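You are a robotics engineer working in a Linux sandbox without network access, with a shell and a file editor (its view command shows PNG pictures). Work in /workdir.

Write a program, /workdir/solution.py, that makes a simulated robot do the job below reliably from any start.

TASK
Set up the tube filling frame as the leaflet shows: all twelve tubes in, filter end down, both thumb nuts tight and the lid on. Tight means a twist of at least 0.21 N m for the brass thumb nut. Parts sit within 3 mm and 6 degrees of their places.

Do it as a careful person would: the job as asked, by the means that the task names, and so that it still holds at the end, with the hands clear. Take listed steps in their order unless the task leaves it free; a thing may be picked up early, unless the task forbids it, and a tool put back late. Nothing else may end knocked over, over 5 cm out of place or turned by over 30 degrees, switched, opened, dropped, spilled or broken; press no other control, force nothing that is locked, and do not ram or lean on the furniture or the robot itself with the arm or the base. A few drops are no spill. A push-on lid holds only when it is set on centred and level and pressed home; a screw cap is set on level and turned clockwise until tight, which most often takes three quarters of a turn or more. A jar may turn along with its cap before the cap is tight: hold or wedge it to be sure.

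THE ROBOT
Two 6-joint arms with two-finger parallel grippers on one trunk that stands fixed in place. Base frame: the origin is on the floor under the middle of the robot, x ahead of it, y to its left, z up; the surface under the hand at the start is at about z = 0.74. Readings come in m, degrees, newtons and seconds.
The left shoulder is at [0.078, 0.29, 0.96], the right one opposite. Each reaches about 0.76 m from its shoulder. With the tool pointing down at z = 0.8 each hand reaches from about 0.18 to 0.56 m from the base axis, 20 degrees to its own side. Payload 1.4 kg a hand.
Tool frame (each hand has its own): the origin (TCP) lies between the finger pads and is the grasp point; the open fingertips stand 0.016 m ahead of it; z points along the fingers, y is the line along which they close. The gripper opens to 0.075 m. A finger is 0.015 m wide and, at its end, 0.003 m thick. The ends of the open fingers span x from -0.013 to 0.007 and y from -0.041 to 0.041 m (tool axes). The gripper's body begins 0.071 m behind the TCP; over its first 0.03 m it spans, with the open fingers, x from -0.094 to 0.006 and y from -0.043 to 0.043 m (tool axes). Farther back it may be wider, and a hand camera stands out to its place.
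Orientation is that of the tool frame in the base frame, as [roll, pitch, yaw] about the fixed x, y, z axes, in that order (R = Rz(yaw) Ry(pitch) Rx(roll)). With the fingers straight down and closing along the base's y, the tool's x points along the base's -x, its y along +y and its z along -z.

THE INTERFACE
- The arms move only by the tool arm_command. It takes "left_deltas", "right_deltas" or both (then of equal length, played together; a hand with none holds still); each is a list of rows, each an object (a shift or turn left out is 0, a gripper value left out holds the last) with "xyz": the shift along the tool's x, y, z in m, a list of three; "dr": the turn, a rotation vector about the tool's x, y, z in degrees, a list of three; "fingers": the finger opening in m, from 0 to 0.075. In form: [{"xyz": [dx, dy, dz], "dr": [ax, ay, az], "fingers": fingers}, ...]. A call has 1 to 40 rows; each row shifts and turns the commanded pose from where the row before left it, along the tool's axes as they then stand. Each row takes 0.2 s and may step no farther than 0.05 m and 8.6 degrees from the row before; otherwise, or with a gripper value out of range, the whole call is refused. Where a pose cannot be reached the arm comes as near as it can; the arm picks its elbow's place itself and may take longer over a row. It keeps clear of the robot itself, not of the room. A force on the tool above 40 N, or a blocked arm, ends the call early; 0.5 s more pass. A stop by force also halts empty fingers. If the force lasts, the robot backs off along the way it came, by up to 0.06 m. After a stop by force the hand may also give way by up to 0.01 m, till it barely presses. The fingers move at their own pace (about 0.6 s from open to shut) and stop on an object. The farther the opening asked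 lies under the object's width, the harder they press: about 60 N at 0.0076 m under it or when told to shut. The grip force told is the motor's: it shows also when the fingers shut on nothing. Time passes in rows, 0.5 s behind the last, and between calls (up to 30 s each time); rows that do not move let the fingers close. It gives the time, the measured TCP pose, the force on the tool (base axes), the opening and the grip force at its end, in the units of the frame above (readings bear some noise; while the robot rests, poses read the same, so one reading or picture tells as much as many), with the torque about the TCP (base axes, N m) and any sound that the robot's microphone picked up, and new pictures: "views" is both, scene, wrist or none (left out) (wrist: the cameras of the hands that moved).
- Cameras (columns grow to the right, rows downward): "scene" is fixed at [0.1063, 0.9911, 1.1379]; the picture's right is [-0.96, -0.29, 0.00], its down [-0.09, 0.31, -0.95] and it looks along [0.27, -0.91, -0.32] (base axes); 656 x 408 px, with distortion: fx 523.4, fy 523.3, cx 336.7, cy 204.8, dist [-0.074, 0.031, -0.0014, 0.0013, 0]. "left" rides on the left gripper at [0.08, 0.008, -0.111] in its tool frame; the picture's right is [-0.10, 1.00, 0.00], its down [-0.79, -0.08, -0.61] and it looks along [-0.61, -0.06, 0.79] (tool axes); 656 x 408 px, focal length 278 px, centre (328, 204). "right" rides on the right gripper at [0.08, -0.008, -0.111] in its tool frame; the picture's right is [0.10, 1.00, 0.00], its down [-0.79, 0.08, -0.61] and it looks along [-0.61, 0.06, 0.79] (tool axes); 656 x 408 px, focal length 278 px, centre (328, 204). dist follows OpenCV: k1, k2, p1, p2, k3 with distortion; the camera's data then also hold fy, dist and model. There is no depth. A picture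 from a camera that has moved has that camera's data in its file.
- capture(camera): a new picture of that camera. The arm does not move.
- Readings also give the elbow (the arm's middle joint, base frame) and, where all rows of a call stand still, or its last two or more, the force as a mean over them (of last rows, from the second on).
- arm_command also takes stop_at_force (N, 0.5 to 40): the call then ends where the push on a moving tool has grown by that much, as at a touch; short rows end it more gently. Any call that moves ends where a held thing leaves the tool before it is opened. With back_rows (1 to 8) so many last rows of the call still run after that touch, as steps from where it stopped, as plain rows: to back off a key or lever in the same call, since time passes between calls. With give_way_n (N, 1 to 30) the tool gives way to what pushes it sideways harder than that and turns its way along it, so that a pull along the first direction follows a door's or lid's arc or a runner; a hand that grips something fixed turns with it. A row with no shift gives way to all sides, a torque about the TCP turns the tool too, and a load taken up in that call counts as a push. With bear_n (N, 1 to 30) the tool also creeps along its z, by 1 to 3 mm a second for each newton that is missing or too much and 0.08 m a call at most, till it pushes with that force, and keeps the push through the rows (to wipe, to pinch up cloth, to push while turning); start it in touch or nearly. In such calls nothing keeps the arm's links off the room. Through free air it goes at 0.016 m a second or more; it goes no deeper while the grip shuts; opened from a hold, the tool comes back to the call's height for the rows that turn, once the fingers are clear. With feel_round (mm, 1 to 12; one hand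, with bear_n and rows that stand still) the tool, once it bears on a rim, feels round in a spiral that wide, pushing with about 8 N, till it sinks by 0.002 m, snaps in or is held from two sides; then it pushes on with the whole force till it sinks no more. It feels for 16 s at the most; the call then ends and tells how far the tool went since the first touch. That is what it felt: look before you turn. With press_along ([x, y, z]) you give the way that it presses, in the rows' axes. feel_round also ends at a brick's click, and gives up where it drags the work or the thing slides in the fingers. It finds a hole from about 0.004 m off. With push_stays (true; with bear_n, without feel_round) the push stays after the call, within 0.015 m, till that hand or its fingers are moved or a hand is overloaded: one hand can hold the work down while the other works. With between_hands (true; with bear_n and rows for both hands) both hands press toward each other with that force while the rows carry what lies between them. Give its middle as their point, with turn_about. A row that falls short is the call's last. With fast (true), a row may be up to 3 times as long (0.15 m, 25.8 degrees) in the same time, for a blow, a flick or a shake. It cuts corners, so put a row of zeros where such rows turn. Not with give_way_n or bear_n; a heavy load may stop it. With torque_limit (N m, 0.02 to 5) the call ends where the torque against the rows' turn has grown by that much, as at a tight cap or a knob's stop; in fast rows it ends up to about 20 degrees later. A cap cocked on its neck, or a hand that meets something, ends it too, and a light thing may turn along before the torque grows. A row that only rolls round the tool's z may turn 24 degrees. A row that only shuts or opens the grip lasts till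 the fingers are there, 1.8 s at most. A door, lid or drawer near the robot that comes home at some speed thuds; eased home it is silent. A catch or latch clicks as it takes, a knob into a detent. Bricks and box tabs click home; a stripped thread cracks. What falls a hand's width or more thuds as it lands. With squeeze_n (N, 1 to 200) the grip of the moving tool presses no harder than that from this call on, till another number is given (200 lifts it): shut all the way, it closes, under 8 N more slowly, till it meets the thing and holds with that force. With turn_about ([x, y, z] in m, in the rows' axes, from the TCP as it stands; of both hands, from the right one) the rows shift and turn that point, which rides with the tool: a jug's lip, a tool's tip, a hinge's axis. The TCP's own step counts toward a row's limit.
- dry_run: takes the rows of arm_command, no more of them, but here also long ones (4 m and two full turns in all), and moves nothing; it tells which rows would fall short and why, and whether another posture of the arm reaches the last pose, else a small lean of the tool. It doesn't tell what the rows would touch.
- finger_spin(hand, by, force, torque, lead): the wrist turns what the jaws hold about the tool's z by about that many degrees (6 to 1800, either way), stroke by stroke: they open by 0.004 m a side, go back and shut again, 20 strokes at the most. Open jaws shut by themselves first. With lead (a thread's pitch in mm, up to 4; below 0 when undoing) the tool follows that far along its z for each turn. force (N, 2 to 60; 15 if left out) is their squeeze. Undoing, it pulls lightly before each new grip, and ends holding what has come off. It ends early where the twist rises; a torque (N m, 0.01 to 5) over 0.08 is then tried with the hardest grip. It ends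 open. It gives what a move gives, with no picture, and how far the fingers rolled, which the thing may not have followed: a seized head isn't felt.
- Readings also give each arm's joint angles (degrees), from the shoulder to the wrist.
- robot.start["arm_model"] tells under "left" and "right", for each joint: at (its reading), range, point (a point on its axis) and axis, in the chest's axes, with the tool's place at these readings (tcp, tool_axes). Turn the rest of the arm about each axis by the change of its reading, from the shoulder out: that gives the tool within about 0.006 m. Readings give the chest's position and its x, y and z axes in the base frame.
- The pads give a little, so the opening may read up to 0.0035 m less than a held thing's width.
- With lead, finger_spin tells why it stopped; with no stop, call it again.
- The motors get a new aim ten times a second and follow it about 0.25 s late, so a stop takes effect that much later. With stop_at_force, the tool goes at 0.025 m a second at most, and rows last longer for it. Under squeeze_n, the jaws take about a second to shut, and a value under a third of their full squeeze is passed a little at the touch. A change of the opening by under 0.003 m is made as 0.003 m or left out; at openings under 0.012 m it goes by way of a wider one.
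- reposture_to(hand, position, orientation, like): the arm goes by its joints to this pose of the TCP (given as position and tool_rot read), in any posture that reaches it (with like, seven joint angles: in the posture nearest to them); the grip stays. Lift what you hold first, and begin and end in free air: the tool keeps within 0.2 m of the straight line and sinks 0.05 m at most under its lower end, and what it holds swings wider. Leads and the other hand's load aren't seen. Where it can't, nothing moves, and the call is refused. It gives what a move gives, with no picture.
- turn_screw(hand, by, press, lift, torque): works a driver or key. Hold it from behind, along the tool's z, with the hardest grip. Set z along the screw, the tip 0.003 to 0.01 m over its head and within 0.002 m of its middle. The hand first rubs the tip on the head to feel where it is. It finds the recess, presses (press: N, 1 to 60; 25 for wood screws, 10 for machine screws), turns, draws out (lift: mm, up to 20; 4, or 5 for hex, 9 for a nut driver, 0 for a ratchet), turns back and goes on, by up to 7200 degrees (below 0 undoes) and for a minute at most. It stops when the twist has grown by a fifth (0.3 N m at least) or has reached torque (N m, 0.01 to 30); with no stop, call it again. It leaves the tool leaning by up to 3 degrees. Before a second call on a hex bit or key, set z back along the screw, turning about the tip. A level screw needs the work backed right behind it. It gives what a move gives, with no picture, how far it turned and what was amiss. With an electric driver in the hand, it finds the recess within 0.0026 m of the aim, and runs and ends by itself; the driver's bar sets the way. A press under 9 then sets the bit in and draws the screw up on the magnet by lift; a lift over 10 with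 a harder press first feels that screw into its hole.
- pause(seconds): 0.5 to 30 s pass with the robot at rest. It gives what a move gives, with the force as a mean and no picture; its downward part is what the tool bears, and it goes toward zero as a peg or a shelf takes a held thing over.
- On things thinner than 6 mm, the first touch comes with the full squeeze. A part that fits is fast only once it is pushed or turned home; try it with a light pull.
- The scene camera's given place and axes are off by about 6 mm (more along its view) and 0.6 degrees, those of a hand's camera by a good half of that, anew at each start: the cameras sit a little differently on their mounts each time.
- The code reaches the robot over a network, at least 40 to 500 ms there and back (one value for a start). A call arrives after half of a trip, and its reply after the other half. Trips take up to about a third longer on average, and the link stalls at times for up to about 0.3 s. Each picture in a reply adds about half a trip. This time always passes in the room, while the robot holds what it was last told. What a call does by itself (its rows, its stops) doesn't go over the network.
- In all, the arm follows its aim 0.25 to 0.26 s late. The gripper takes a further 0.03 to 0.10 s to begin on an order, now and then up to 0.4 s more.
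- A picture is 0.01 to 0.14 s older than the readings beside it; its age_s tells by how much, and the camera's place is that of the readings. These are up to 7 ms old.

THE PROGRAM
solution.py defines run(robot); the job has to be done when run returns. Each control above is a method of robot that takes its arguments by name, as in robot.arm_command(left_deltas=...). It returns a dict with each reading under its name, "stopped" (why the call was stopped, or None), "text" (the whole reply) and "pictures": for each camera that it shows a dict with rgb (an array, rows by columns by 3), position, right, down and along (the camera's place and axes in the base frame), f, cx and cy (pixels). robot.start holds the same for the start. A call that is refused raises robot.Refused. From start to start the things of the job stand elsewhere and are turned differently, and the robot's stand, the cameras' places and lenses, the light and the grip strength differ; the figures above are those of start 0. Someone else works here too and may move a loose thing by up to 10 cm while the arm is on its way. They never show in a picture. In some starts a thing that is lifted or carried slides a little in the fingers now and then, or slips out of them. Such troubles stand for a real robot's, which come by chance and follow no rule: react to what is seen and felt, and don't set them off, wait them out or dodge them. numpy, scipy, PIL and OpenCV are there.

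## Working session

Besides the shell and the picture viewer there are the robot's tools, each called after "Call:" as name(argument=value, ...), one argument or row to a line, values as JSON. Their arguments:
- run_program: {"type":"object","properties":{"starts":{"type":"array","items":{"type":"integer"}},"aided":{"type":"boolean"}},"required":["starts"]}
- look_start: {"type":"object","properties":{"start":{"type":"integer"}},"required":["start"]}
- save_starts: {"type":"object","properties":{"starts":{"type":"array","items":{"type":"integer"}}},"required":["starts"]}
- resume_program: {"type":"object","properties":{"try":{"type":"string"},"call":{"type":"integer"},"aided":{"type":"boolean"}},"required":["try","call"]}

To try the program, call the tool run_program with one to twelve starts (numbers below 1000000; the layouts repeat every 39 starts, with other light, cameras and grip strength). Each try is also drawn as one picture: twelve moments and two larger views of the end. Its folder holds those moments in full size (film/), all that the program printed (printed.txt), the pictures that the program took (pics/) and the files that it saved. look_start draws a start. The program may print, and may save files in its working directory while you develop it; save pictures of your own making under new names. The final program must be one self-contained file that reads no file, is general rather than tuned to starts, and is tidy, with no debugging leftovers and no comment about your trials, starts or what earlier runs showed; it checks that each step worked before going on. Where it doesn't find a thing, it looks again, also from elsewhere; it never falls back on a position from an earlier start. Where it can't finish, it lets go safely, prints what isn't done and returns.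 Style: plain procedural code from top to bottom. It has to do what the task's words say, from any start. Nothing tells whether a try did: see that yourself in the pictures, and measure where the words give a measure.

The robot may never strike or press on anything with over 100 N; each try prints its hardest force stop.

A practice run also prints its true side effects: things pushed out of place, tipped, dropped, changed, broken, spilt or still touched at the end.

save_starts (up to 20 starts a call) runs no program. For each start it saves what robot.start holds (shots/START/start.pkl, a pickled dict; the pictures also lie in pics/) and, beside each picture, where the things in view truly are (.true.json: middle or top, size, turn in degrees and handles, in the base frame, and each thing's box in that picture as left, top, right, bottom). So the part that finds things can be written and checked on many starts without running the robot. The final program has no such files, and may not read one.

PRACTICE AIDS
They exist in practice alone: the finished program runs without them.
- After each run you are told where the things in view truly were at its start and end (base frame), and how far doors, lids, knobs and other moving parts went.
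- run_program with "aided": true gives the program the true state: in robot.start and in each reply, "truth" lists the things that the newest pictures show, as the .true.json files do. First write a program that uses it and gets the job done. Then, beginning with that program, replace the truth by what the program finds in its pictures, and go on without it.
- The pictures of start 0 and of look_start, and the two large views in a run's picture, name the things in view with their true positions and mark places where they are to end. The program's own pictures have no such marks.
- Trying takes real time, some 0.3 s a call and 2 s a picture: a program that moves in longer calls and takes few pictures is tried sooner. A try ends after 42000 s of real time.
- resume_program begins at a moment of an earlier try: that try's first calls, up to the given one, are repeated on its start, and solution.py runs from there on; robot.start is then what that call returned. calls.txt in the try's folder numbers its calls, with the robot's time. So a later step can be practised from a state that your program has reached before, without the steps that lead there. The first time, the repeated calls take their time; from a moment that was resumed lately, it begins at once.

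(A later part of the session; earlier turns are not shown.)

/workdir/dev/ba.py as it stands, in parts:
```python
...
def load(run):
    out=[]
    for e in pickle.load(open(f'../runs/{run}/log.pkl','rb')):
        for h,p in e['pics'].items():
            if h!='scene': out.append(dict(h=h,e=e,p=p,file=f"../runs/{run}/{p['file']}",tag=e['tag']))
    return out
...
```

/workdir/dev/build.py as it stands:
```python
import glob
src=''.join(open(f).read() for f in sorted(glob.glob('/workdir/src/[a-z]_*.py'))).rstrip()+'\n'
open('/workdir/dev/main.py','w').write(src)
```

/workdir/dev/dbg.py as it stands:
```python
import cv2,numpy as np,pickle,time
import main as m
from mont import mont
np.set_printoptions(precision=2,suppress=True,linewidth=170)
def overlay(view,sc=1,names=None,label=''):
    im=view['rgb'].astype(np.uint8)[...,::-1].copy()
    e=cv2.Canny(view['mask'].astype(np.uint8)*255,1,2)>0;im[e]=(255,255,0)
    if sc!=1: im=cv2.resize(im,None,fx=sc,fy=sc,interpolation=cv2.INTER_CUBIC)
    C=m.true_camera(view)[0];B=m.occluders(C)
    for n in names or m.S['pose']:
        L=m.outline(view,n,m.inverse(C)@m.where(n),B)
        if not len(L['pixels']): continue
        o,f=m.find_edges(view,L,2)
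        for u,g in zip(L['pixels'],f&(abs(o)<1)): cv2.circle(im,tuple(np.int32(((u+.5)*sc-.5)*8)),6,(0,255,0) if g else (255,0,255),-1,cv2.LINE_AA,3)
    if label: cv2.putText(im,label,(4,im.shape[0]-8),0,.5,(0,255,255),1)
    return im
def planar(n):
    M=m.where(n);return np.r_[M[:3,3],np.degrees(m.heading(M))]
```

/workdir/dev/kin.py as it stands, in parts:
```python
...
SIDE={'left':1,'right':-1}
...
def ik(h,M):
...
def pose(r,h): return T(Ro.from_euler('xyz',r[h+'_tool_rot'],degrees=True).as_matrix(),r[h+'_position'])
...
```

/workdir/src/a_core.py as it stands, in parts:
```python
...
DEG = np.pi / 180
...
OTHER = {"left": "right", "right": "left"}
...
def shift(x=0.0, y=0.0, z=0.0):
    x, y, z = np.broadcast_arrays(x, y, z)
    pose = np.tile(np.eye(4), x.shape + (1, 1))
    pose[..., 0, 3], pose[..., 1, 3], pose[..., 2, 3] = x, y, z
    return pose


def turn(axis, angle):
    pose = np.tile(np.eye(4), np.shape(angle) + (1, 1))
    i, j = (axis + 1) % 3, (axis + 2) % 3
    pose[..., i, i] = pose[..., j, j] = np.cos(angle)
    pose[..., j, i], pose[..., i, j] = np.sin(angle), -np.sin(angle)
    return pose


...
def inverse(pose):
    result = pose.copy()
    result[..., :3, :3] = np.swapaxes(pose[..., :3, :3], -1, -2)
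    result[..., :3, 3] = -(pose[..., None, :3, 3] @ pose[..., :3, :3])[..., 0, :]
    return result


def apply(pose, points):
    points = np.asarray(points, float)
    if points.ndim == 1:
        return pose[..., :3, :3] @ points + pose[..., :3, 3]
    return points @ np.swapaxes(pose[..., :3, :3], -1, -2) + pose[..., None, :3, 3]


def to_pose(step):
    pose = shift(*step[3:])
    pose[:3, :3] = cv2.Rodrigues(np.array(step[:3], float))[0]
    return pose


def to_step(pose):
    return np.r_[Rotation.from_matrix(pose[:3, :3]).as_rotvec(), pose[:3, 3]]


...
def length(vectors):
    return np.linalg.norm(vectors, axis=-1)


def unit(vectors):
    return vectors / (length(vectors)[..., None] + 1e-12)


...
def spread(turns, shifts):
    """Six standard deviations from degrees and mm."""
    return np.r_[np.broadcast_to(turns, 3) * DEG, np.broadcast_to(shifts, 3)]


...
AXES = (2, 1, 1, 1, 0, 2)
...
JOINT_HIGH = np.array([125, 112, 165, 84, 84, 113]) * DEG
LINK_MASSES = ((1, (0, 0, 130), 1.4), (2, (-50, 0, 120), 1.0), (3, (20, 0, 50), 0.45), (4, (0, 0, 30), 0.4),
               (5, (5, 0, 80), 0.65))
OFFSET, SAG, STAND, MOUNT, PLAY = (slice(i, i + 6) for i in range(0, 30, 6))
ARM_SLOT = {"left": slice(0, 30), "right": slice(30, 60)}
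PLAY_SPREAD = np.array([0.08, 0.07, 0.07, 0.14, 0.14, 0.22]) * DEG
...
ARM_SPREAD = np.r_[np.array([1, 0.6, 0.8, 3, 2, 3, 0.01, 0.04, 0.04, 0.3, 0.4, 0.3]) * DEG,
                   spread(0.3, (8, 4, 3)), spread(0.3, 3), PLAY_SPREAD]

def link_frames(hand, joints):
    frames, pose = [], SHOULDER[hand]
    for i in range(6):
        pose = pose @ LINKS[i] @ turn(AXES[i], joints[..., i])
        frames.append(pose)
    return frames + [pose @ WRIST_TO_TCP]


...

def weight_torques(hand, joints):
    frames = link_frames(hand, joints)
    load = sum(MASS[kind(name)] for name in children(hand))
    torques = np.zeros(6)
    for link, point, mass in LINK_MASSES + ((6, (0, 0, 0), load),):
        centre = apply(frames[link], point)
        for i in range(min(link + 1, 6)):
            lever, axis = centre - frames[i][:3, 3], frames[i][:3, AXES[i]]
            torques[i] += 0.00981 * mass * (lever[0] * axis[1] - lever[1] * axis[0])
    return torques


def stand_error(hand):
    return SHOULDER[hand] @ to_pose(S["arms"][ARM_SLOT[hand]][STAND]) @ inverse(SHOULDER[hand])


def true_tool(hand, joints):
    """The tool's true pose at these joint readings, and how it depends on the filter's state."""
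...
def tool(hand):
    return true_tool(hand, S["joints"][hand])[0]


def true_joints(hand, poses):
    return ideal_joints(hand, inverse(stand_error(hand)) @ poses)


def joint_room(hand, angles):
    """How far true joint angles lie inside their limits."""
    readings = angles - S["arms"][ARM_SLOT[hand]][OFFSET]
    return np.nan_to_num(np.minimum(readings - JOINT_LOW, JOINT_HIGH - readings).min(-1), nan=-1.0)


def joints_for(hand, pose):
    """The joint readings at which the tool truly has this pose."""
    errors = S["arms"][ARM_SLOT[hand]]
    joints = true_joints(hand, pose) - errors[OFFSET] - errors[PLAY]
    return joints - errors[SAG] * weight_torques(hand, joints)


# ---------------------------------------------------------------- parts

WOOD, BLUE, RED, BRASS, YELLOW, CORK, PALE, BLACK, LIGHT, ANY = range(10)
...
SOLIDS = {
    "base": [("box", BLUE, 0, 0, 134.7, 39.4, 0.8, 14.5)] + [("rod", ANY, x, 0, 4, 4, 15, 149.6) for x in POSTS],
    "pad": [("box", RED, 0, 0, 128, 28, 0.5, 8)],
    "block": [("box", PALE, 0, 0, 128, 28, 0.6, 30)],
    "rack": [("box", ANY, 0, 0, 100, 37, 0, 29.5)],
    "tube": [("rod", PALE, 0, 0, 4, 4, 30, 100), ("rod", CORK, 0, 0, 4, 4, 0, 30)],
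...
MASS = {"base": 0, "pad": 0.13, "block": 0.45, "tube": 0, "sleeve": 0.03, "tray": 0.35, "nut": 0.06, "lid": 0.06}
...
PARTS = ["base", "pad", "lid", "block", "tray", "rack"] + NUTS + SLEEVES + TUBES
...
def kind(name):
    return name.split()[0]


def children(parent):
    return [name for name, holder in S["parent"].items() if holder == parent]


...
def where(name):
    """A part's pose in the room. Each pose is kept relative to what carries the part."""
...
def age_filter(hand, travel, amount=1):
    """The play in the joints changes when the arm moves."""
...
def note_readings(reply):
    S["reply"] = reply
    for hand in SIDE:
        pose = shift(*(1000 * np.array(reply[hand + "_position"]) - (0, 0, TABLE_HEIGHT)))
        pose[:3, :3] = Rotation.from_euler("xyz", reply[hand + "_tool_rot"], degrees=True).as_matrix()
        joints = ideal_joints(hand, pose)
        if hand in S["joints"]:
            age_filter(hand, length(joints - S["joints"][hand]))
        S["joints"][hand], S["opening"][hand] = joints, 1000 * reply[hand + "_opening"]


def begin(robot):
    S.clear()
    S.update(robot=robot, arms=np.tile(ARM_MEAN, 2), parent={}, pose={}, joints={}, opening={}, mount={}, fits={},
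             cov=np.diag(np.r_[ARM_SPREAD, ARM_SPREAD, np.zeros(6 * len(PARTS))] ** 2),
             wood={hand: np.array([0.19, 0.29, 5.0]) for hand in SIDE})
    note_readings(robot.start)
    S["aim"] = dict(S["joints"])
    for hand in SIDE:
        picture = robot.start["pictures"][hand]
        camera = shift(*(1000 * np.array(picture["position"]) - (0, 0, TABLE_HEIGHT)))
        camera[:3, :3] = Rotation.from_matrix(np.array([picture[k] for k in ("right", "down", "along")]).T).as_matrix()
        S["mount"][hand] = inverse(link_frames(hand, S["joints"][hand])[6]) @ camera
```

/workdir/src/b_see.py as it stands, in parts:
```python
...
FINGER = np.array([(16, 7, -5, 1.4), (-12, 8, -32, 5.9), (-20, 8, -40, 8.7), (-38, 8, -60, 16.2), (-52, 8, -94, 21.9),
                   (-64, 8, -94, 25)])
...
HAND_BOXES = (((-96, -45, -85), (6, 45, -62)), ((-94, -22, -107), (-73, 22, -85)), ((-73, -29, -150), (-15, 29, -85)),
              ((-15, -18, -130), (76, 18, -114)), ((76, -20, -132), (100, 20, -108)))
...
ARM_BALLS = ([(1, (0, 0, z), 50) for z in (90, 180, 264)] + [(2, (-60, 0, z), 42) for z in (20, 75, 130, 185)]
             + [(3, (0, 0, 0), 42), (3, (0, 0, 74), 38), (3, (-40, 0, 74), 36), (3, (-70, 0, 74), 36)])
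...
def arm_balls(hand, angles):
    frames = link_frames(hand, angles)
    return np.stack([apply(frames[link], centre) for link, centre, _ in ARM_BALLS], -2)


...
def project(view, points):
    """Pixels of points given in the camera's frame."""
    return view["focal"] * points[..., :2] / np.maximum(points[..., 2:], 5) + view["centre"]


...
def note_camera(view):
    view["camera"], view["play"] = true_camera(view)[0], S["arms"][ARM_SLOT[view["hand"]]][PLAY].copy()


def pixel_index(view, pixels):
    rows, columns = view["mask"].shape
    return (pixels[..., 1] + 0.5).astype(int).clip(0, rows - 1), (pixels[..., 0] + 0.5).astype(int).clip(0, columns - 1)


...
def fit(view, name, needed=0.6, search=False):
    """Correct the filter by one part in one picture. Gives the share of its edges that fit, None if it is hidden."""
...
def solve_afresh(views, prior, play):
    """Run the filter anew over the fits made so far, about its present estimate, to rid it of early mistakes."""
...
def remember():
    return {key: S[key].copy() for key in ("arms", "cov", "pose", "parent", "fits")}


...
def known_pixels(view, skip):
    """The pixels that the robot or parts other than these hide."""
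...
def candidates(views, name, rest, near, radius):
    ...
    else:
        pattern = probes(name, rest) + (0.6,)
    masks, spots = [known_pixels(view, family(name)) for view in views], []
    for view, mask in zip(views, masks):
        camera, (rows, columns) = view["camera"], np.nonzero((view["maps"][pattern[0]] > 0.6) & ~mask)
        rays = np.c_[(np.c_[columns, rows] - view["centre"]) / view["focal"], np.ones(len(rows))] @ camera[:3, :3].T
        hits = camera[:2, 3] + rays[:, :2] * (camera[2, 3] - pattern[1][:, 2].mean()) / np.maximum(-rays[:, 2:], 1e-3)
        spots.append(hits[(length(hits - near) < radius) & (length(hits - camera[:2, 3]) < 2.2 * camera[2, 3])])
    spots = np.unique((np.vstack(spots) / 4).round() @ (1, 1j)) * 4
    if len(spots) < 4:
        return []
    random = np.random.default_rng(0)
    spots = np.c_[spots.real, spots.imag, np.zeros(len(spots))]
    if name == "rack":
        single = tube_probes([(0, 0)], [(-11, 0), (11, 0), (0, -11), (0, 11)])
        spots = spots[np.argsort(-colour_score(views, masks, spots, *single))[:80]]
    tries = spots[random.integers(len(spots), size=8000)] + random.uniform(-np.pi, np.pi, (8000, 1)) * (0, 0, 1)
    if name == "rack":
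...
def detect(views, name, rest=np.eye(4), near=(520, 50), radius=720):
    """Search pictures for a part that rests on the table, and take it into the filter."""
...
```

View /workdir/start0/pics/000_scene.png

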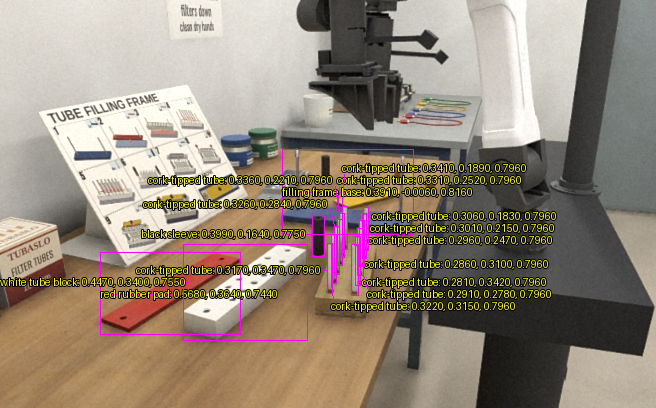

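```bash
cd /workdir && df -h . | tail -1; ls runs/007_start41 runs/007_start41/pics | head -50; cat dev/kin.py; cd dev && python3 t10.py 41 2>&1 | tail -8; python3 -c "
import cv2
a=cv2.imread('/workdir/v/m41.png');print(a.shape);cv2.imwrite('/workdir/v/m.png',cv2.resize(a,None,fx=.75,fy=.75,interpolation=cv2.INTER_AREA))"
```

```text
/dev/vda        252G  2.1G   80G   3% /
runs/007_start41:
calls.txt
film
film.png
log.pkl
p000_scene.png
p001_right.png
p002_left.png
p003_right.png
p004_left.png
p005_right.png
p006_left.png
p007_right.png
p008_left.png
p009_right.png
p010_left.png
p011_right.png
p012_left.png
pics
printed.txt
solution.py

runs/007_start41/pics:
000_left.json
000_left.png
000_right.json
000_right.png
000_scene.json
000_scene.png
001_left.json
001_left.png
001_right.json
001_right.png
002_left.json
002_left.png
002_right.json
002_right.png
003_left.json
003_left.png
003_right.json
003_right.png
005_left.json
005_left.png
005_right.json
005_right.png
006_left.json
006_left.png
006_right.json
006_right.png
import numpy as np
from scipy.spatial.transform import Rotation as Ro
SIDE={'left':1,'right':-1}
def rx(a): c,s=np.cos(a),np.sin(a); return np.array([[1,0,0],[0,c,-s],[0,s,c]])
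def ry(a): c,s=np.cos(a),np.sin(a); return np.array([[c,0,s],[0,1,0],[-s,0,c]])
def rz(a): c,s=np.cos(a),np.sin(a); return np.array([[c,-s,0],[s,c,0],[0,0,1]])
def T(R=np.eye(3),p=(0,0,0)):
    M=np.eye(4);M[:3,:3]=R;M[:3,3]=p;return M
def inv(M): return T(M[:3,:3].T,-M[:3,:3].T@M[:3,3])
def rv(R): return Ro.from_matrix(R[:3,:3]).as_rotvec()
def ex(v): return Ro.from_rotvec(v).as_matrix()
rad=np.radians;deg=np.degrees
LO=rad([-140,-88,14,-88,-88,-118]);HI=rad([140,118,175,88,88,118])
def joints(h,a):
    s=SIDE[h];return rad([-s*a[0],a[1],a[3],a[4],-s*(a[5]-90),-s*a[6]])
def frames(h,q):
    F=[T(rz(q[0]),(0.06,0.3*SIDE[h],0.96))]
    for M in (T(ry(q[1]),(0.02,0,0)),T(ry(q[2]),(0,0,0.264)),T(ry(q[3]),(-0.06,0,0.245)),T(rx(q[4]),(0,0,0.074)),T(rz(q[5])),T(p=(0.044,0,0.1663))):
        F.append(F[-1]@M)
    return F
def fk(h,q): return frames(h,q)[-1]
def ik(h,M):
    R=M[:3,:3];w=M[:3,3]-R@[0.044,0,0.1663]-[0.06,0.3*SIDE[h],0.96]
    a=np.arctan2(w[1],w[0]);Q=rz(-a)@R
    b=-np.arcsin(Q[1,2]);phi=np.arctan2(Q[0,2],Q[2,2])%(2*np.pi);c=np.arctan2(Q[1,0],Q[1,1])
    r=np.hypot(w[0],w[1])-0.02-0.074*np.sin(phi);z=w[2]-0.074*np.cos(phi)
    l1,l2=0.264,np.hypot(0.06,0.245);k=(r*r+z*z-l1*l1-l2*l2)/(2*l1*l2)
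    if abs(k)>1: return None
    e=np.arccos(k);q2=np.arctan2(r,z)-np.arctan2(l2*np.sin(e),l1+l2*k);q4=e+np.arctan2(0.06,0.245)
    return np.array([a,q2,q4,phi-q2-q4,b,c])
def ok(h,M,m=2):
    q=ik(h,M);return q is not None and (q>LO+rad(m)).all() and (q<HI-rad(m)).all()
def pose(r,h): return T(Ro.from_euler('xyz',r[h+'_tool_rot'],degrees=True).as_matrix(),r[h+'_position'])
def campose(p): return T(np.array([p['right'],p['down'],p['along']]).T,p['position'])
def down(yaw,tilt=0,side=0): return rz(rad(yaw))@ry(rad(180-tilt))@rx(rad(side))
CAM={h:T(np.array([[-0.0975*s,0.9952,0],[-0.787,-0.0771*s,-0.612],[-0.609,-0.0597*s,0.791]]).T,(0.0803,0.008*s,-0.1111)) for h,s in SIDE.items()}
for h in CAM: CAM[h][:3,:3]=Ro.from_matrix(CAM[h][:3,:3]).as_matrix()
3 right  lid:0.99 base:0.91 tray:0.73 nut 1:0.87 nut 2:0.86 sleeve 1:1.00 sleeve 2:0.85 [-0.04  0.02  0.   -0.04 -0.01 -0.  ]
4 left  block:0.99 pad:1.00 lid:1.00 base:0.94 tray:0.97 sleeve 1:0.98 sleeve 2:1.00 [-0.1   0.    0.01  0.03  0.06  0.1 ]
5 right  tray:0.97 sleeve 1:1.00 [ 0.06 -0.01 -0.01  0.02 -0.08 -0.2 ]
6 left  block:0.98 pad:1.00 lid:0.99 base:0.97 tray:0.95 nut 1:0.87 nut 2:0.90 sleeve 1:1.00 sleeve 2:1.00 [ 0.05  0.    0.01 -0.02 -0.16  0.03]
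7 right  lid:1.00 base:0.86 tray:0.97 nut 2:0.89 sleeve 1:1.00 sleeve 2:1.00 [ 0.01 -0.01  0.    0.08  0.01 -0.01]
41 time 8.9 missing ['rack']
left [ 0.71  0.53  0.35  1.73  2.2  -6.6   0.    0.03  0.04  0.79  0.93  0.3 ] [ 0.19 -1.12  0.07] [ 4.49  5.03 -0.85] [ 0.28  0.19 -0.09] [-0.15 -0.95 -1.41]
right [ 0.27  0.1   0.22 -1.4   0.51  0.74  0.    0.04  0.04  0.66  0.91  0.3 ] [-0.15 -1.15  0.03] [-7.23 -4.9  -0.24] [0.4  0.   0.24] [ 0.66 -0.03 -0.26]
(1224, 1968, 3)
```

View /workdir/v/m.png

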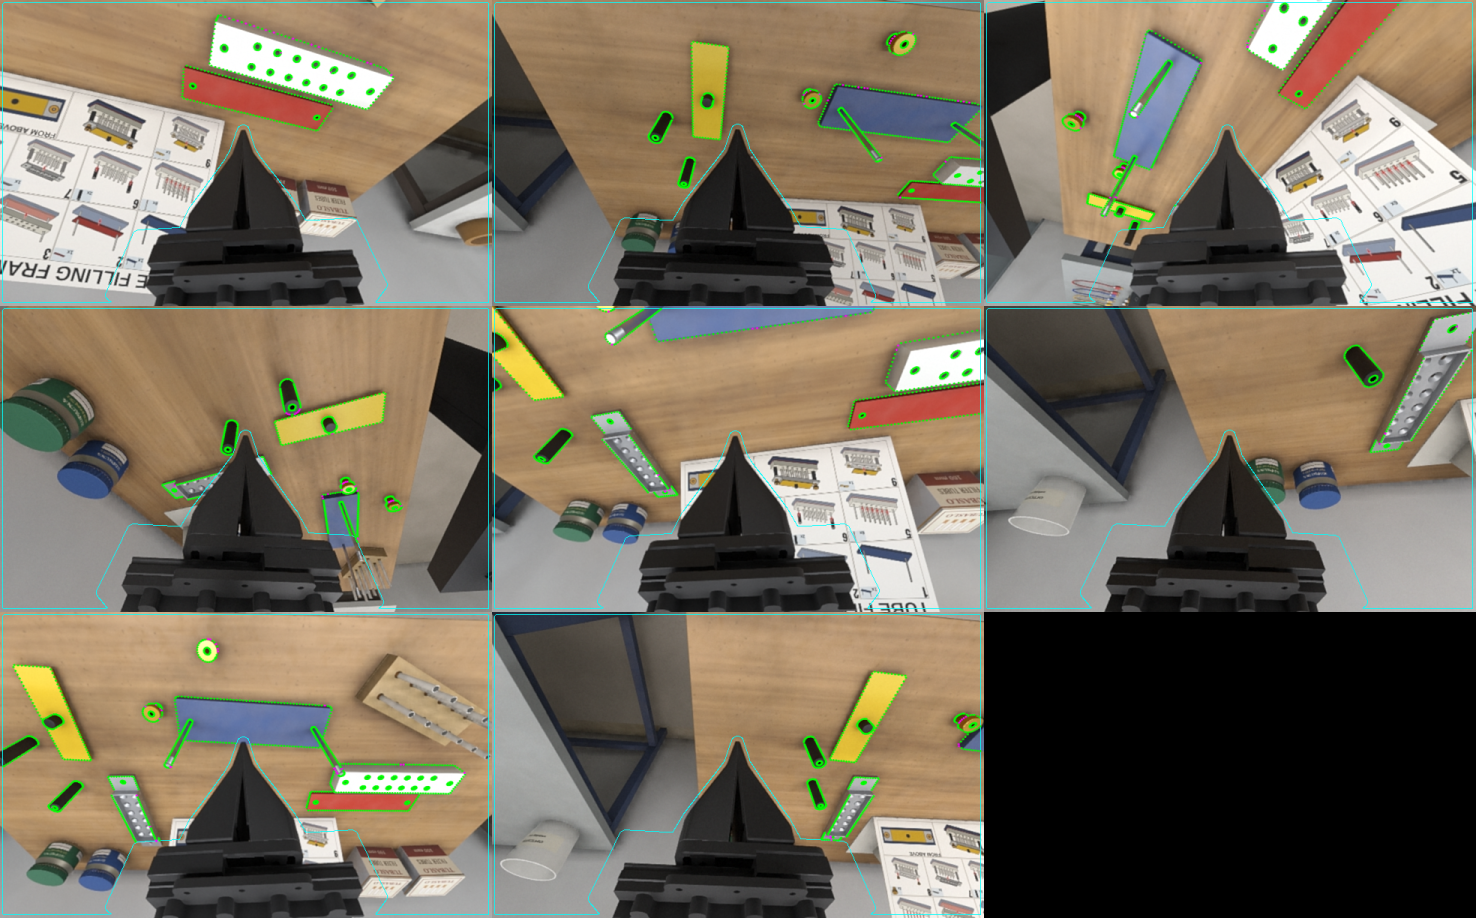

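```bash
cd /workdir/dev && cat > t14.py <<'E'
from kin import *
import pickle,glob
np.set_printoptions(precision=2,suppress=True,linewidth=170)
import matplotlib
E
python3 -c "import matplotlib" 2>&1; cat > t14.py <<'E'
from kin import *
import pickle,glob
np.set_printoptions(precision=2,suppress=True,linewidth=170)
for run in ('016','017','018','020','022'):
  try: L=pickle.load(open(f'../runs/{run}_start0/log.pkl','rb'))
  except: continue
  L=[e for e in L if 'left_position' in e]
  for h in SIDE:
    A=[];Q=[]
    for e in L:
        a=ik(h,e['cmd'][h])
        if a is None: continue
        A.append(deg(a));Q.append(deg(ik(h,pose(e,h))))
    A=np.array(A);Q=np.array(Q);dq=np.diff(Q,axis=0);lag=(A-Q)[1:]
    if (abs(dq)>.3).sum()<30: continue
    print(run,h,len(A))
    for j in range(6):
        p=lag[dq[:,j]>.15,j];n=lag[dq[:,j]<-.15,j]
        if len(p) and len(n): print('  j',j,'pos',np.percentile(p,[20,50,80]),len(p),'neg',np.percentile(n,[20,50,80]),len(n))
print(L[3]['text'])
E
python3 t14.py
```

```text
Traceback (most recent call last):
  File "<string>", line 1, in <module>
    import matplotlib
ModuleNotFoundError: No module named 'matplotlib'
016 left 71
  j 0 pos [-2.95 -1.53 -0.48] 20 neg [-1.61 -0.72 -0.26] 27
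  j 1 pos [0.61 1.41 4.47] 37 neg [-0.14  1.07  3.34] 21
  j 2 pos [-5.34 -3.76  0.12] 33 neg [-7.06 -5.37 -3.79] 31
  j 3 pos [5.86 6.77 7.14] 33 neg [-0.45  4.82  6.1 ] 33
  j 4 pos [-3.23 -1.83 -0.97] 14 neg [-4.66 -3.76 -2.3 ] 25
  j 5 pos [-0.8   0.24  0.51] 20 neg [-2.18 -1.53 -1.12] 11
017 left 160
  j 0 pos [-0.08 -0.02  0.06] 37 neg [-0.15 -0.05  0.02] 33
  j 1 pos [0.03 0.12 0.31] 31 neg [-0.33 -0.18 -0.08] 29
  j 2 pos [-0.19 -0.06  0.1 ] 47 neg [-0.29 -0.08  0.22] 41
  j 3 pos [0.23 0.4  0.65] 44 neg [-0.58 -0.31 -0.15] 41
  j 4 pos [0.22 0.35 0.53] 34 neg [-0.68 -0.55 -0.37] 43
  j 5 pos [0.33 0.5  0.7 ] 44 neg [-0.84 -0.75 -0.61] 35
017 right 160
  j 0 pos [-0.14 -0.06  0.01] 37 neg [-0.16 -0.07  0.01] 47
  j 1 pos [0.04 0.18 0.31] 25 neg [-0.28 -0.06  0.14] 23
  j 2 pos [-0.1   0.04  0.21] 38 neg [-0.18  0.01  0.14] 37
  j 3 pos [0.27 0.49 0.68] 38 neg [-0.84 -0.56 -0.31] 39
  j 4 pos [0.26 0.4  0.53] 44 neg [-0.75 -0.52 -0.37] 32
  j 5 pos [0.27 0.36 0.51] 38 neg [-0.62 -0.5  -0.35] 44
018 left 85
  j 0 pos [0.05 0.05 0.05] 1 neg [0.02 0.02 0.02] 1
  j 1 pos [-0.17  0.03  0.23] 4 neg [-0.49 -0.42 -0.19] 3
  j 2 pos [0.09 0.24 0.31] 13 neg [-0.08  0.09  0.52] 11
  j 3 pos [-0.9  -0.78 -0.09] 8 neg [-0.63 -0.58 -0.32] 13
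  j 5 pos [0.35 0.35 0.35] 1 neg [-0.83 -0.74 -0.68] 3
020 left 58
  j 0 pos [-0.26 -0.13 -0.08] 4 neg [-0.24 -0.16 -0.07] 2
  j 1 pos [0.14 0.22 0.43] 8 neg [-0.74 -0.67 -0.4 ] 4
  j 2 pos [0.12 0.24 0.36] 6 neg [-0.39 -0.21  0.  ] 4
  j 3 pos [-0.28 -0.25  0.07] 4 neg [-1.77 -1.51 -1.41] 9
  j 4 pos [-0.45 -0.45 -0.45] 1 neg [-0.65 -0.59 -0.53] 2
020 right 58
  j 0 pos [-0.07  0.02  0.11] 10 neg [0.07 0.2  0.36] 3
  j 1 pos [0.93 1.06 1.38] 21 neg [0.15 0.57 1.24] 12
  j 2 pos [-1.76 -1.22 -0.46] 14 neg [-1.8  -1.32 -0.63] 18
  j 3 pos [0.37 0.8  1.49] 11 neg [-0.81 -0.18  0.49] 21
  j 4 pos [0.5  0.84 1.03] 7 neg [0.29 0.36 0.4 ] 3
  j 5 pos [0.17 0.4  0.84] 10 neg [-0.44 -0.21 -0.03] 7
022 right 98
  j 0 pos [-0.09  0.08  0.21] 22 neg [-0.04  0.05  0.13] 28
  j 1 pos [-0.32 -0.19 -0.08] 27 neg [-0.94 -0.77 -0.55] 42
  j 2 pos [-0.47 -0.07  0.59] 52 neg [-0.81 -0.45  0.02] 28
  j 3 pos [1.68 2.03 2.32] 35 neg [0.99 1.5  1.87] 47
  j 4 pos [0.31 0.41 0.59] 14 neg [-0.03  0.23  0.75] 17
  j 5 pos [0.66 1.46 2.13] 35 neg [-0.9  -0.26  0.15] 30
time_s: 131.6
left_position: [0.3498, 0.3016, 0.9792]
left_tool_rot: [179.8, -0.6, -179.9]
left_contact_force: [0.7, -0.1, -0.3]
left_torque: [-0.01, -0.03, 0.01]
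left_opening: 0.04
left_finger_force: 0.0
left_joint angles: [-0.2, 14.0, 0.0, 89.1, 77.4, 90.2, -0.1]
left_elbow: [0.1439, 0.2998, 1.2162]
right_position: [0.6249, -0.2815, 0.7629]
right_tool_rot: [177.6, 33.1, -178.7]
right_contact_force: [0.9, 0.6, 2.0]
right_torque: [0.02, 0.07, -0.03]
right_opening: 0.0252
right_finger_force: 0.0
right_joint angles: [1.1, 58.2, 0.0, 71.6, 17.1, 87.5, -0.1]
right_elbow: [0.304, -0.2952, 1.0991]
right joints allow a turn about the tool's z of: [120.0, -120.0]
chest position: [-0.0, 0.0001, 0.9599]
chest axes: [[1.0, 0.0, 0.0], [0.0, 1.0, 0.0], [0.0, 0.0, 1.0]]
```

```bash
cd /workdir && cat > src/c_space.py <<'E'
# ---------------------------------------------------------------- free space

CELL, GRID_CORNER, GRID_SHAPE = 2.0, np.array([-100.0, -800.0]), (550, 850)
GRID = np.dstack([*(GRID_CORNER[:, None, None] + CELL * np.indices(GRID_SHAPE)), np.zeros(GRID_SHAPE)])
# margins sideways and upward: for grasps, for narrow ways, for wide ways, and round the centres of the arm's balls
MARGINS = ((4, 0.9), (12, 12), (24, 25), (56, 55))
HAND_BALLS = np.array([(-44, 0, -120, 45), (-45, 0, -60, 68), (-12, 0, -10, 45), (45, 0, -120, 25), (88, 0, -120, 25)])
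BALL_RADII = np.r_[[radius for _, _, radius in ARM_BALLS], HAND_BALLS[:, 3]]


def cells(points):
    index = ((points[..., :2] - GRID_CORNER) / CELL + 0.5).astype(int)
    return index[..., 0].clip(0, GRID_SHAPE[0] - 1), index[..., 1].clip(0, GRID_SHAPE[1] - 1)


def distance_from(mask):
    return CELL * cv2.distanceTransform((~mask).astype(np.uint8), cv2.DIST_L2, 5)


def lattice(low, high, spacing):
    """Points on the faces of a box."""
    axes = [np.linspace(a, b, int(np.ceil((b - a) / spacing)) + 1) for a, b in zip(low, high)]
    points = np.stack(np.meshgrid(*axes), -1).reshape(-1, 3)
    return points[((points == low) | (points == high)).any(1)]


def solid_points(solid):
    form, _, x, y, half_x, half_y, bottom, top = solid
    if form != "rod":
        return lattice((x - half_x, y - half_y, bottom), (x + half_x, y + half_y, top), 14)
    return np.array([(x + half_x * np.cos(a), y + half_y * np.sin(a), z) for a in np.arange(12) * np.pi / 6
                     for z in np.linspace(bottom, top, 4)])


PART_POINTS = {part: [solid_points(solid) for solid in solids] for part, solids in SOLIDS.items()}
BODY_POINTS = np.vstack([lattice(low, high, 11) for low, high in HAND_BOXES])
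FINGER_POINTS = np.array([(x, y, z) for z in (16, 12, 8, 3, -2, -8, -14, -21, -29, -37, -45, -53, -61)
                          for front, back, thickness in [[np.interp(-z, -FINGER[:, 0], row) for row in FINGER.T[1:]]]
                          for x in np.linspace(back, front, 2 + int((front - back) / 9)) for y in (0, thickness)])


def hand_points(opening):
    finger = FINGER_POINTS + (0, opening / 2, 0)
    return np.vstack([finger, finger * (1, -1, 1), BODY_POINTS])


def part_points(name):
    """Points on a part and on all that it carries, in its own frame."""
    return np.vstack(PART_POINTS[kind(name)] + [apply(S["pose"][child], part_points(child)) for child in children(name)])


def carrier(name):
    """The hand that carries a part, or None."""
    return name if name is None or name in SIDE else carrier(S["parent"][name])


def part_heights(names):
    heights = np.zeros(GRID_SHAPE, np.float32)
    shapes = [apply(where(name), points) for name in names for points in PART_POINTS[kind(name)]]
    for points in sorted(shapes, key=lambda shape: shape[:, 2].max()):
        hull = cv2.convexHull(((points[:, :2] - GRID_CORNER)[:, ::-1] * 16 / CELL).round().astype(np.int32))
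        cv2.fillConvexPoly(heights, hull, float(points[:, 2].max()), shift=4)
    return heights


def standing(skip=()):
    return [name for name in S["pose"] if carrier(name) is None and name not in skip]


def with_robot(heights):
    x, y = GRID[..., 0], GRID[..., 1]
    return np.where(x > 145, heights, np.where((x < 100) & (abs(y) < 70), 900, 150)).astype(np.float32)


def map_table(views):
    """Find the bare table by its wood. What stands behind it is taken to be tall, the more so the farther back."""
    votes, chances = np.zeros((2,) + GRID_SHAPE)
    for view in views:
        points = apply(inverse(view["camera"]), GRID)
        index = pixel_index(view, project(view, points))
        seen = (points[..., 2] > 50) & (length(points) < 2.8 * view["camera"][2, 3]) & ~known_pixels(view, ())[index]
        votes += seen & (view["maps"][WOOD][index] > 0.6)
        chances += seen
    wood = (votes > 0.3 * chances) | (distance_from(part_heights(standing()) > 0) < 12)
    wood = distance_from(distance_from(distance_from(wood) > 3) > 12) < 9
    contours = cv2.findContours(wood.astype(np.uint8), cv2.RETR_EXTERNAL, cv2.CHAIN_APPROX_NONE)[0]
    bare = cv2.fillPoly(np.zeros(GRID_SHAPE, np.uint8), [max(contours, key=cv2.contourArea)], 1) > 0
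    behind = ~bare & (bare.cumsum(0) > 0)
    aside = ~bare.any(0)
    heights = np.where(behind, np.minimum(100 + 2.5 * distance_from(~behind), 300), 110 * aside)
    S.update(ground=with_robot(heights), inland=distance_from(~bare) - distance_from(bare), chances=chances)


def obstacles(skip=()):
    """For each margin, the height that a point has to keep."""
    heights, maps, reached = np.maximum(S["ground"], part_heights(standing(skip))), [], 0
    disc = np.hypot(*np.indices((5, 5)) - 2) < 2.3
    for sideways, upward in MARGINS:
        heights, reached = cv2.dilate(heights, disc.astype(np.uint8), iterations=(sideways - reached) // 4), sideways
        maps.append(heights + upward)
    return maps


def balls(hand, angles):
    centres = [arm_balls(hand, angles), apply(link_frames(hand, angles)[6], HAND_BALLS[:, :3])]
    return apply(stand_error(hand), np.concatenate(centres, -2))


def tool_poses(hand, angles):
    return stand_error(hand) @ link_frames(hand, angles)[6]


def angles_now(hand):
    return true_joints(hand, tool(hand))


def crowding(hand, angles, points, maps, level):
    """For rows of joint angles, how many of these tool points and of the arm's balls come too near to things."""
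    places = apply(tool_poses(hand, angles).astype(np.float32), points)
    centres = balls(hand, angles)[:, :len(ARM_BALLS)]
    lower = np.where((points[:, 2] < -10) & (level == 0), 4, 0)
    return ((places[..., 2] - lower < maps[level][cells(places)]).sum(1)
            + (centres[..., 2] < maps[3][cells(centres)]).sum(1))


def arm_gap(hand, angles):
    """For rows of joint angles, the gap to the other arm and to what that carries."""
    other = OTHER[hand]
    loads = [apply(where(name), part_points(name)[::9]) for name in children(other)]
    centres = np.vstack([balls(other, angles_now(other))] + loads)
    radii = np.r_[BALL_RADII, np.zeros(len(centres) - len(BALL_RADII))]
    return (length(balls(hand, angles)[:, :, None] - centres) - BALL_RADII[:, None] - radii).min((1, 2))


def line(start, end, step=3 * DEG):
    return np.linspace(start, end, 2 + int(abs(end - start).max() / step))


def straight(hand, start, end):
    """Joint angles along a straight way of the tool."""
    step = to_step(inverse(start) @ end)
    count = 2 + int(length(step[3:]) / 8 + length(step[:3]) / (3 * DEG))
    return true_joints(hand, np.array([start @ to_pose(share * step) for share in np.linspace(0, 1, count)]))


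def way_out(hand, pose, points, maps, level):
    """The shortest way up or back from a pose that ends in free air, as joint angles."""
    bare, ways = hand_points(S["opening"][hand]), []
    for direction in (np.array([0, 0, 1.0]), -pose[:3, 2], unit(np.array([0, 0, 1.0]) - pose[:3, 2])):
        angles = true_joints(hand, shift(*np.outer(direction, np.arange(0, 240, 8))) @ pose)
        angles = angles[np.cumprod(joint_room(hand, angles) > -3 * DEG) > 0]
        if len(angles):
            free = np.flatnonzero(crowding(hand, angles, points, maps, level) == 0)
            touching = crowding(hand, angles, bare if direction[2] > 0.999 else points, maps, 0)
            if len(free) and (np.diff(touching[:free[0] + 1]) <= 0).all():
                ways.append((free[0] + 8 * (direction[2] < 0.999), angles[:free[0] + 1]))
    return min(ways, key=lambda way: way[0])[1] if ways else None


def connect(hand, start, end, points, maps, level):
    """Legs in joint space from one free posture to another, through random postures where needed."""
    least_gap = min(60, *arm_gap(hand, np.array([start, end])) - 1)

    def free(angles):
        return (crowding(hand, angles, points, maps, level) == 0) & (arm_gap(hand, angles) > least_gap)

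    if free(line(start, end)).all():
        return [line(start, end)]
    random = np.random.default_rng(0)
    vias = start + random.uniform(-0.1, 1.1, (400, 1)).clip(0, 1) * (end - start)
    lifts = random.uniform(0, 45 * DEG, (400, 1)) * random.normal((0, -1, 0.2, 0.6, 0, 0), 0.35, (400, 6))
    vias = (vias + lifts)[joint_room(hand, vias + lifts) > 0]
    vias = vias[free(vias)]
    vias = vias[np.argsort(length(vias - start) + length(vias - end))][:70]
    early, late = [], []
    for via in vias:
        from_start, to_end = free(line(start, via)).all(), free(line(via, end)).all()
        if from_start and to_end:
            return [line(start, via), line(via, end)]
        early, late = early + [via] * int(from_start), late + [via] * int(to_end)
    for first, second in itertools.product(early[:8], late[:8]):
        if free(line(first, second)).all():
            return [line(start, first), line(first, second), line(second, end)]
    return None


def route(hand, goal, opening):
    """Legs in joint space that take the hand and its load out, across and down to a pose."""
    maps = obstacles()
    loads = [apply(S["pose"][name], part_points(name)) for name in children(hand)]
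    points = np.vstack([hand_points(opening)] + loads)
    for level in (2, 1):
        out, back = (way_out(hand, pose, points, maps, level) for pose in (tool(hand), goal))
        across = None if out is None or back is None else connect(hand, out[-1], back[-1], points, maps, level)
        if across:
            return [leg for leg in [out] + across + [back[::-1]] if abs(leg[-1] - leg[0]).max() > 1e-4]
    raise RuntimeError(f"no free way for the {hand} hand")


E
cat > src/d_move.py <<'E'
# ---------------------------------------------------------------- moving

FRICTION = np.array([0.03, 0.11, 0.05, 0.38, 0.4, 0.42]) * DEG
STIFFNESS = np.array([80, 80, 80, 10, 10, 10])


def pointing(x, y, z, yaw, tilt=0, lean=0):
    """A tool pose with the fingers down, tilted away from the camera and leaning toward one finger (degrees)."""
    return shift(x, y, z) @ turn(2, yaw * DEG) @ turn(1, (180 - tilt) * DEG) @ turn(0, lean * DEG)


def command(hand, aims, fingers=None, look=False, **options):
    """Send rows that lead the commanded pose through these joint readings."""
    for start in range(0, len(aims), 40):
        poses = link_frames(hand, np.vstack([S["aim"][hand], aims[start:start + 40]]))[6]
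        steps = [to_step(step) for step in inverse(poses[:-1]) @ poses[1:]]
        rows = [dict(xyz=(step[3:] / 1000).round(7).tolist(), dr=(step[:3] / DEG).round(5).tolist()) for step in steps]
        if fingers is not None and start == 0:
            rows[0]["fingers"] = fingers / 1000
        views = "wrist" if look and start + 40 >= len(aims) else "none"
        reply = S["robot"].arm_command(**{hand + "_deltas": rows}, views=views, **options)
        note_readings(reply)
        S["aim"][hand] = aims[start:start + 40][-1]
        if reply["stopped"] or "out of reach" in reply["text"]:
            S["aim"][hand], S["slack"][hand] = S["joints"][hand], np.zeros(6)
            raise RuntimeError(reply["stopped"] or "out of reach")
    return picture(hand, reply["pictures"]) if look else None


def picture(hand, pictures=()):
    if hand not in pictures:
        pictures = S["robot"].capture(camera=hand)["pictures"]
    return make_view(hand, pictures[hand])


def set_fingers(hand, opening, rows=2, look=False, **options):
    return command(hand, np.tile(S["aim"][hand], (rows, 1)), opening, look, **options)


def timed(hand, leg, speed):
    """One posture for each row of a leg, easing in and out."""
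    poses = link_frames(hand, leg)[6]
    turns = np.arccos((((poses[1:, :3, :3] * poses[:-1, :3, :3]).sum((1, 2)) - 1) / 2).clip(-1, 1))
    gaps = np.maximum(length(np.diff(poses[:, :3, 3], axis=0)) / speed, turns / (6.5 * DEG))
    progress = np.r_[0, np.cumsum(gaps + 1e-9)]
    for count in itertools.count(1):
        paces = np.minimum(1, np.minimum(np.arange(count) + 1, count - np.arange(count)) / 3)
        if paces.sum() >= progress[-1]:
            marks = np.cumsum(paces) / paces.sum() * progress[-1]
            return np.array([np.interp(marks, progress, column) for column in leg.T]).T


def drive(hand, readings, bias=None, rest=1, **options):
    """Move through joint readings, the first being the present ones, aiming ahead of the joints' friction.

    The aim keeps its present offset from the readings, unless another is given for the end.
    """
    offset, slack, aims = S["aim"][hand] - S["slack"][hand] - readings[0], S["slack"][hand], []
    offsets = np.linspace(offset, offset if bias is None else bias, len(readings))
    for before, after, offset in zip(readings, readings[1:], offsets[1:]):
        slack = np.where(abs(after - before) > 0.01 * DEG, FRICTION * np.sign(after - before), slack)
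        aims.append(after + offset + slack)
    S["slack"][hand] = slack
    return command(hand, np.array(aims + aims[-1:] * rest), **options)


def follow(hand, legs, speed=40, afresh=False, **options):
    """Move along legs of true joint angles at so many mm a row."""
    angles = np.vstack([legs[0][:1]] + [timed(hand, leg, speed) for leg in legs])
    if (joint_room(hand, angles) < -4 * DEG).any():
        raise RuntimeError(f"the {hand} arm can't reach there")
    readings = np.array([readings_at(hand, each) for each in angles])
    bias = -load_torques(hand, readings[-1]) / STIFFNESS if afresh else None
    return drive(hand, readings, bias, **options)


def slide(hand, goal, speed=12, **options):
    """Move the tool straight to a pose."""
    return follow(hand, [straight(hand, tool(hand), goal)], speed, **options)


def travel(hand, goal, opening=None, look=False):
    """Move the tool to a pose by a free way. The fingers change their opening only in free air."""
    legs = route(hand, goal, S["opening"][hand] if opening is None else max(opening, S["opening"][hand]))
    if opening is not None and abs(opening - S["opening"][hand]) > 2 and len(legs) > 1:
        follow(hand, legs[:1], rest=0)
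        legs = legs[1:]
    if not legs:
        return set_fingers(hand, opening, look=look)
    return follow(hand, legs, 30 if children(hand) else 42, True, rest=2 if look else 0, fingers=opening, look=look)


def settle(hand, goal, point=(0, 0, 0), within=0.5, turned=1.0, tries=7):
    """Creep till a point of the tool is where the goal has it; the sticky wrist joints move only where needed."""
    for _ in range(tries):
        joints = S["joints"][hand]
        pose, jacobian = true_tool(hand, joints)
        twists = jacobian[:, ARM_SLOT[hand]][:, OFFSET]
        miss = apply(goal, point) - apply(pose, point)
        if length(to_step(inverse(pose) @ goal)[:3]) > turned * DEG:
            change = joints_for(hand, goal) - joints
        elif length(miss * (1, 1, 0.5)) > within:
            speeds = np.cross(twists[:3, :3].T, apply(pose, point)).T + twists[3:, :3]
            change = np.r_[np.linalg.solve(speeds, miss), 0, 0, 0]
        else:
            return
        if not length(change) < 12 * DEG:
            raise RuntimeError(f"the {hand} hand is far from its aim")
        drive(hand, np.linspace(joints, joints + 0.9 * change, 2 + int(length(change) / DEG)), rest=0)


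def park(hand):
    goal = pointing(230, 440 * SIDE[hand], 270, 35 * SIDE[hand])
    if length(tool(hand)[:3, 3] - goal[:3, 3]) > 40:
        travel(hand, goal)


# ---------------------------------------------------------------- looking

# x, y, z, yaw, tilt and lean of the left hand; the right one mirrors them
SURVEY = ((290, 130, 245, -5, 0, 0), (440, 110, 215, -20, 18, 0), (480, 330, 215, -70, 15, -12),
          (520, 380, 215, 15, 22, 0), (340, 230, 215, 60, 0, 10), (280, 440, 235, -10, -6, 0))


def fit_all(view):
    return {name: fit(view, name) for name in list(S["pose"])}


def missing():
    return [name for name in PARTS[:10] if name not in S["pose"]]


def survey():
    """Look over the table with both hands, find all parts and learn the errors of the arms."""
    S["ground"] = with_robot(160)
    for hand in SIDE:
        fit(make_view(hand, S["robot"].start["pictures"][hand]), hand)
    for hand in SIDE:
        fit(set_fingers(hand, 0, 5, look=True, squeeze_n=10), hand)
    prior, views = remember(), []
    park("right")
    for hand, side in SIDE.items():
        for x, y, z, yaw, tilt, lean in SURVEY[::side]:
            views.append(travel(hand, pointing(x, side * y, z, side * yaw, tilt, side * lean), look=True))
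        park(hand)
    for number, play in enumerate((8, 4, 1, 1)):
        S["fits"].clear()
        for view in views:
            age_filter(view["hand"], np.inf, play)
            fit_all(view)
            for name in missing():
                if name in ("block", "pad", "lid", "base") and number < 3:
                    note_camera(view)
                    detect([view], name)
            note_camera(view)
        if number == 2:
            map_table(views)
            for name in missing():
                detect(views, name)
        else:
            solve_afresh(views, prior, max(1, play / 2))
    map_table(views)
    return views
E
python3 - <<'E'
import re
p='/workdir/src/a_core.py';s=open(p).read()
old=s[s.index('def weight_torques'):s.index('def stand_error')]
new='''def gravity_torques(hand, joints, masses):
    frames, torques = link_frames(hand, joints), np.zeros(6)
    origins, axes = np.array(frames)[:6, :3, 3], np.array(frames)[range(6), :3, AXES]
    for link, point, mass in masses:
        levers = apply(frames[link], point) - origins
        torques[:link + 1] += 0.00981 * mass * (levers[:, 0] * axes[:, 1] - levers[:, 1] * axes[:, 0])[:link + 1]
    return torques


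def loads(hand):
    return [(6, S["pose"][name][:3, 3], MASS[kind(name)]) for name in children(hand)]


def weight_torques(hand, joints):
    return gravity_torques(hand, joints, LINK_MASSES + loads(hand))


'''
s=s.replace(old,new)
s=s.replace('''LINK_MASSES = ((1, (0, 0, 130), 1.4), (2, (-50, 0, 120), 1.0), (3, (20, 0, 50), 0.45), (4, (0, 0, 30), 0.4),
               (5, (5, 0, 80), 0.65))''','''LINK_MASSES = [(1, (0, 0, 130), 1.4), (2, (-50, 0, 120), 1.0), (3, (20, 0, 50), 0.45), (4, (0, 0, 30), 0.4),
               (5, (5, 0, 80), 0.65)]''')
old=s[s.index('def joints_for'):s.index('# ---------------------------------------------------------------- parts')]
new='''def readings_at(hand, angles):
    errors = S["arms"][ARM_SLOT[hand]]
    joints = angles - errors[OFFSET] - errors[PLAY]
    return joints - errors[SAG] * weight_torques(hand, joints)


def joints_for(hand, pose):
    """The joint readings at which the tool truly has this pose."""
    return readings_at(hand, true_joints(hand, pose))


'''
s=s.replace(old,new)
s=s.replace('spread(0.3, (8, 4, 3)), spread(0.3, 3), PLAY_SPREAD]','spread(0.3, (8, 5, 3)), spread(0.35, 4), PLAY_SPREAD]')
s=s.replace('''            age_filter(hand, length(joints - S["joints"][hand]))''','''            travel = length(joints - S["joints"][hand])
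            age_filter(hand, travel + min(10 * travel, 1.5 * DEG))''')
s=s.replace('''    S["aim"] = dict(S["joints"])
''','''    S.update(aim=dict(S["joints"]), slack={hand: np.zeros(6) for hand in SIDE}, inland=None)
''')
open(p,'w').write(s)
p='/workdir/src/d_move.py';s=open(p).read()
s=s.replace('-load_torques(hand, readings[-1]) / STIFFNESS','-gravity_torques(hand, readings[-1], loads(hand)) / STIFFNESS')
open(p,'w').write(s)
p='/workdir/src/c_space.py';s=open(p).read()
s=s.replace('''    loads = [apply(where(name), part_points(name)[::9]) for name in children(other)]
    centres = np.vstack([balls(other, angles_now(other))] + loads)''','''    held = [apply(where(name), part_points(name)[::9]) for name in children(other)]
    centres = np.vstack([balls(other, angles_now(other))] + held)''')
s=s.replace('''    loads = [apply(S["pose"][name], part_points(name)) for name in children(hand)]
    points = np.vstack([hand_points(opening)] + loads)''','''    points = np.vstack([hand_points(opening)] + [apply(S["pose"][name], part_points(name)) for name in children(hand)])''')
open(p,'w').write(s)
p='/workdir/src/b_see.py';s=open(p).read()
s=s.replace('''    spots = np.unique((np.vstack(spots) / 4).round() @ (1, 1j)) * 4
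''','''    spots = np.vstack(spots)
    if S["inland"] is not None:
        spots = spots[S["inland"][cells(spots)] > (0 if name == "rack" else -35)]
    spots = np.unique((spots / 4).round() @ (1, 1j)) * 4
''')
open(p,'w').write(s)
E
cat > dev/harness.py <<'E'
"""dev wrapper: logs calls, snapshots the state at each picture, traces functions"""
import pickle,shutil,time,sys,importlib.util,traceback,numpy as np,cv2,os
np.set_printoptions(precision=1,suppress=True,linewidth=200)
KEEP=('arms','cov','parent','pose','joints','opening','mount','wood','aim','slack')
class Proxy:
    def __init__(s,robot,m): s.r=robot;s.m=m;s.n=0;s.start=robot.start;s.Refused=robot.Refused;s.f=open('log.pkl','wb');s.t=0
    def __getattr__(s,k):
        def call(**a):
            r=getattr(s.r,k)(**a);s.n+=1;s.t=r.get('time_s',s.t)
            pickle.dump(dict(n=s.n,call=k,args=a,reply={x:y for x,y in r.items() if x not in('pictures','arm_model')},aim=dict(s.m.S['aim']),slack=dict(s.m.S['slack'])),s.f);s.f.flush()
            odd=[l for l in r.get('text','').split('\n') if l and not l.startswith(('left_','right_','chest','time_s','taken')) and 'joints allow' not in l and 'picture' not in l]
            if odd: s.m.trace('  !',' | '.join(odd)[:260])
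            return r
        return call
def state(m): 
    S=m.S;return {k:(S[k].astype(np.float32) if k=='cov' else S[k]) for k in S if k not in('robot','fits','ground','inland','chances','reply','views')}
def load(robot,src='/workdir/dev/main.py'):
    shutil.copy(src,'main_used.py');sp=importlib.util.spec_from_file_location('main','main_used.py');m=importlib.util.module_from_spec(sp);sp.loader.exec_module(m)
    P=Proxy(robot,m);tf=open('trace.txt','w');os.makedirs('snap',exist_ok=True);m.count=0
    def trace(*a): print(f'c{P.n} p{m.count} t{P.t:.0f}',*a,file=tf,flush=True)
    m.trace=trace;mv=m.make_view
    def make_view(hand,pic):
        m.count+=1;cv2.imwrite(f'snap/{m.count:03d}.png',pic['rgb'][...,::-1])
        pickle.dump(dict(S=state(m),hand=hand,call=P.n,pic={k:v for k,v in pic.items() if k!='rgb'},truth=m.S['reply'].get('truth')),open(f'snap/{m.count:03d}.pkl','wb'))
        return mv(hand,pic)
    m.make_view=make_view;mt=m.map_table
    def map_table(v):
        mt(v);np.savez_compressed('table.npz',**{k:m.S[k].astype(np.float16) for k in('ground','inland','chances')})
    m.map_table=map_table
    return m,P
def save(m,name='end.pkl'): pickle.dump(state(m),open(name,'wb'))
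E
cat > solution.py <<'E'
import sys;sys.path.insert(0,'/workdir/dev')
import harness,time
def run(robot):
    m,P=harness.load(robot);m.begin(P);m.survey();harness.save(m)
    print('missing',m.missing(),round(time.process_time()),'cpu')
E
cd dev && python3 -c "
import build,main as m
print(len(m.hand_points(20)),len(m.BODY_POINTS))"
```

```text
1118 750
```

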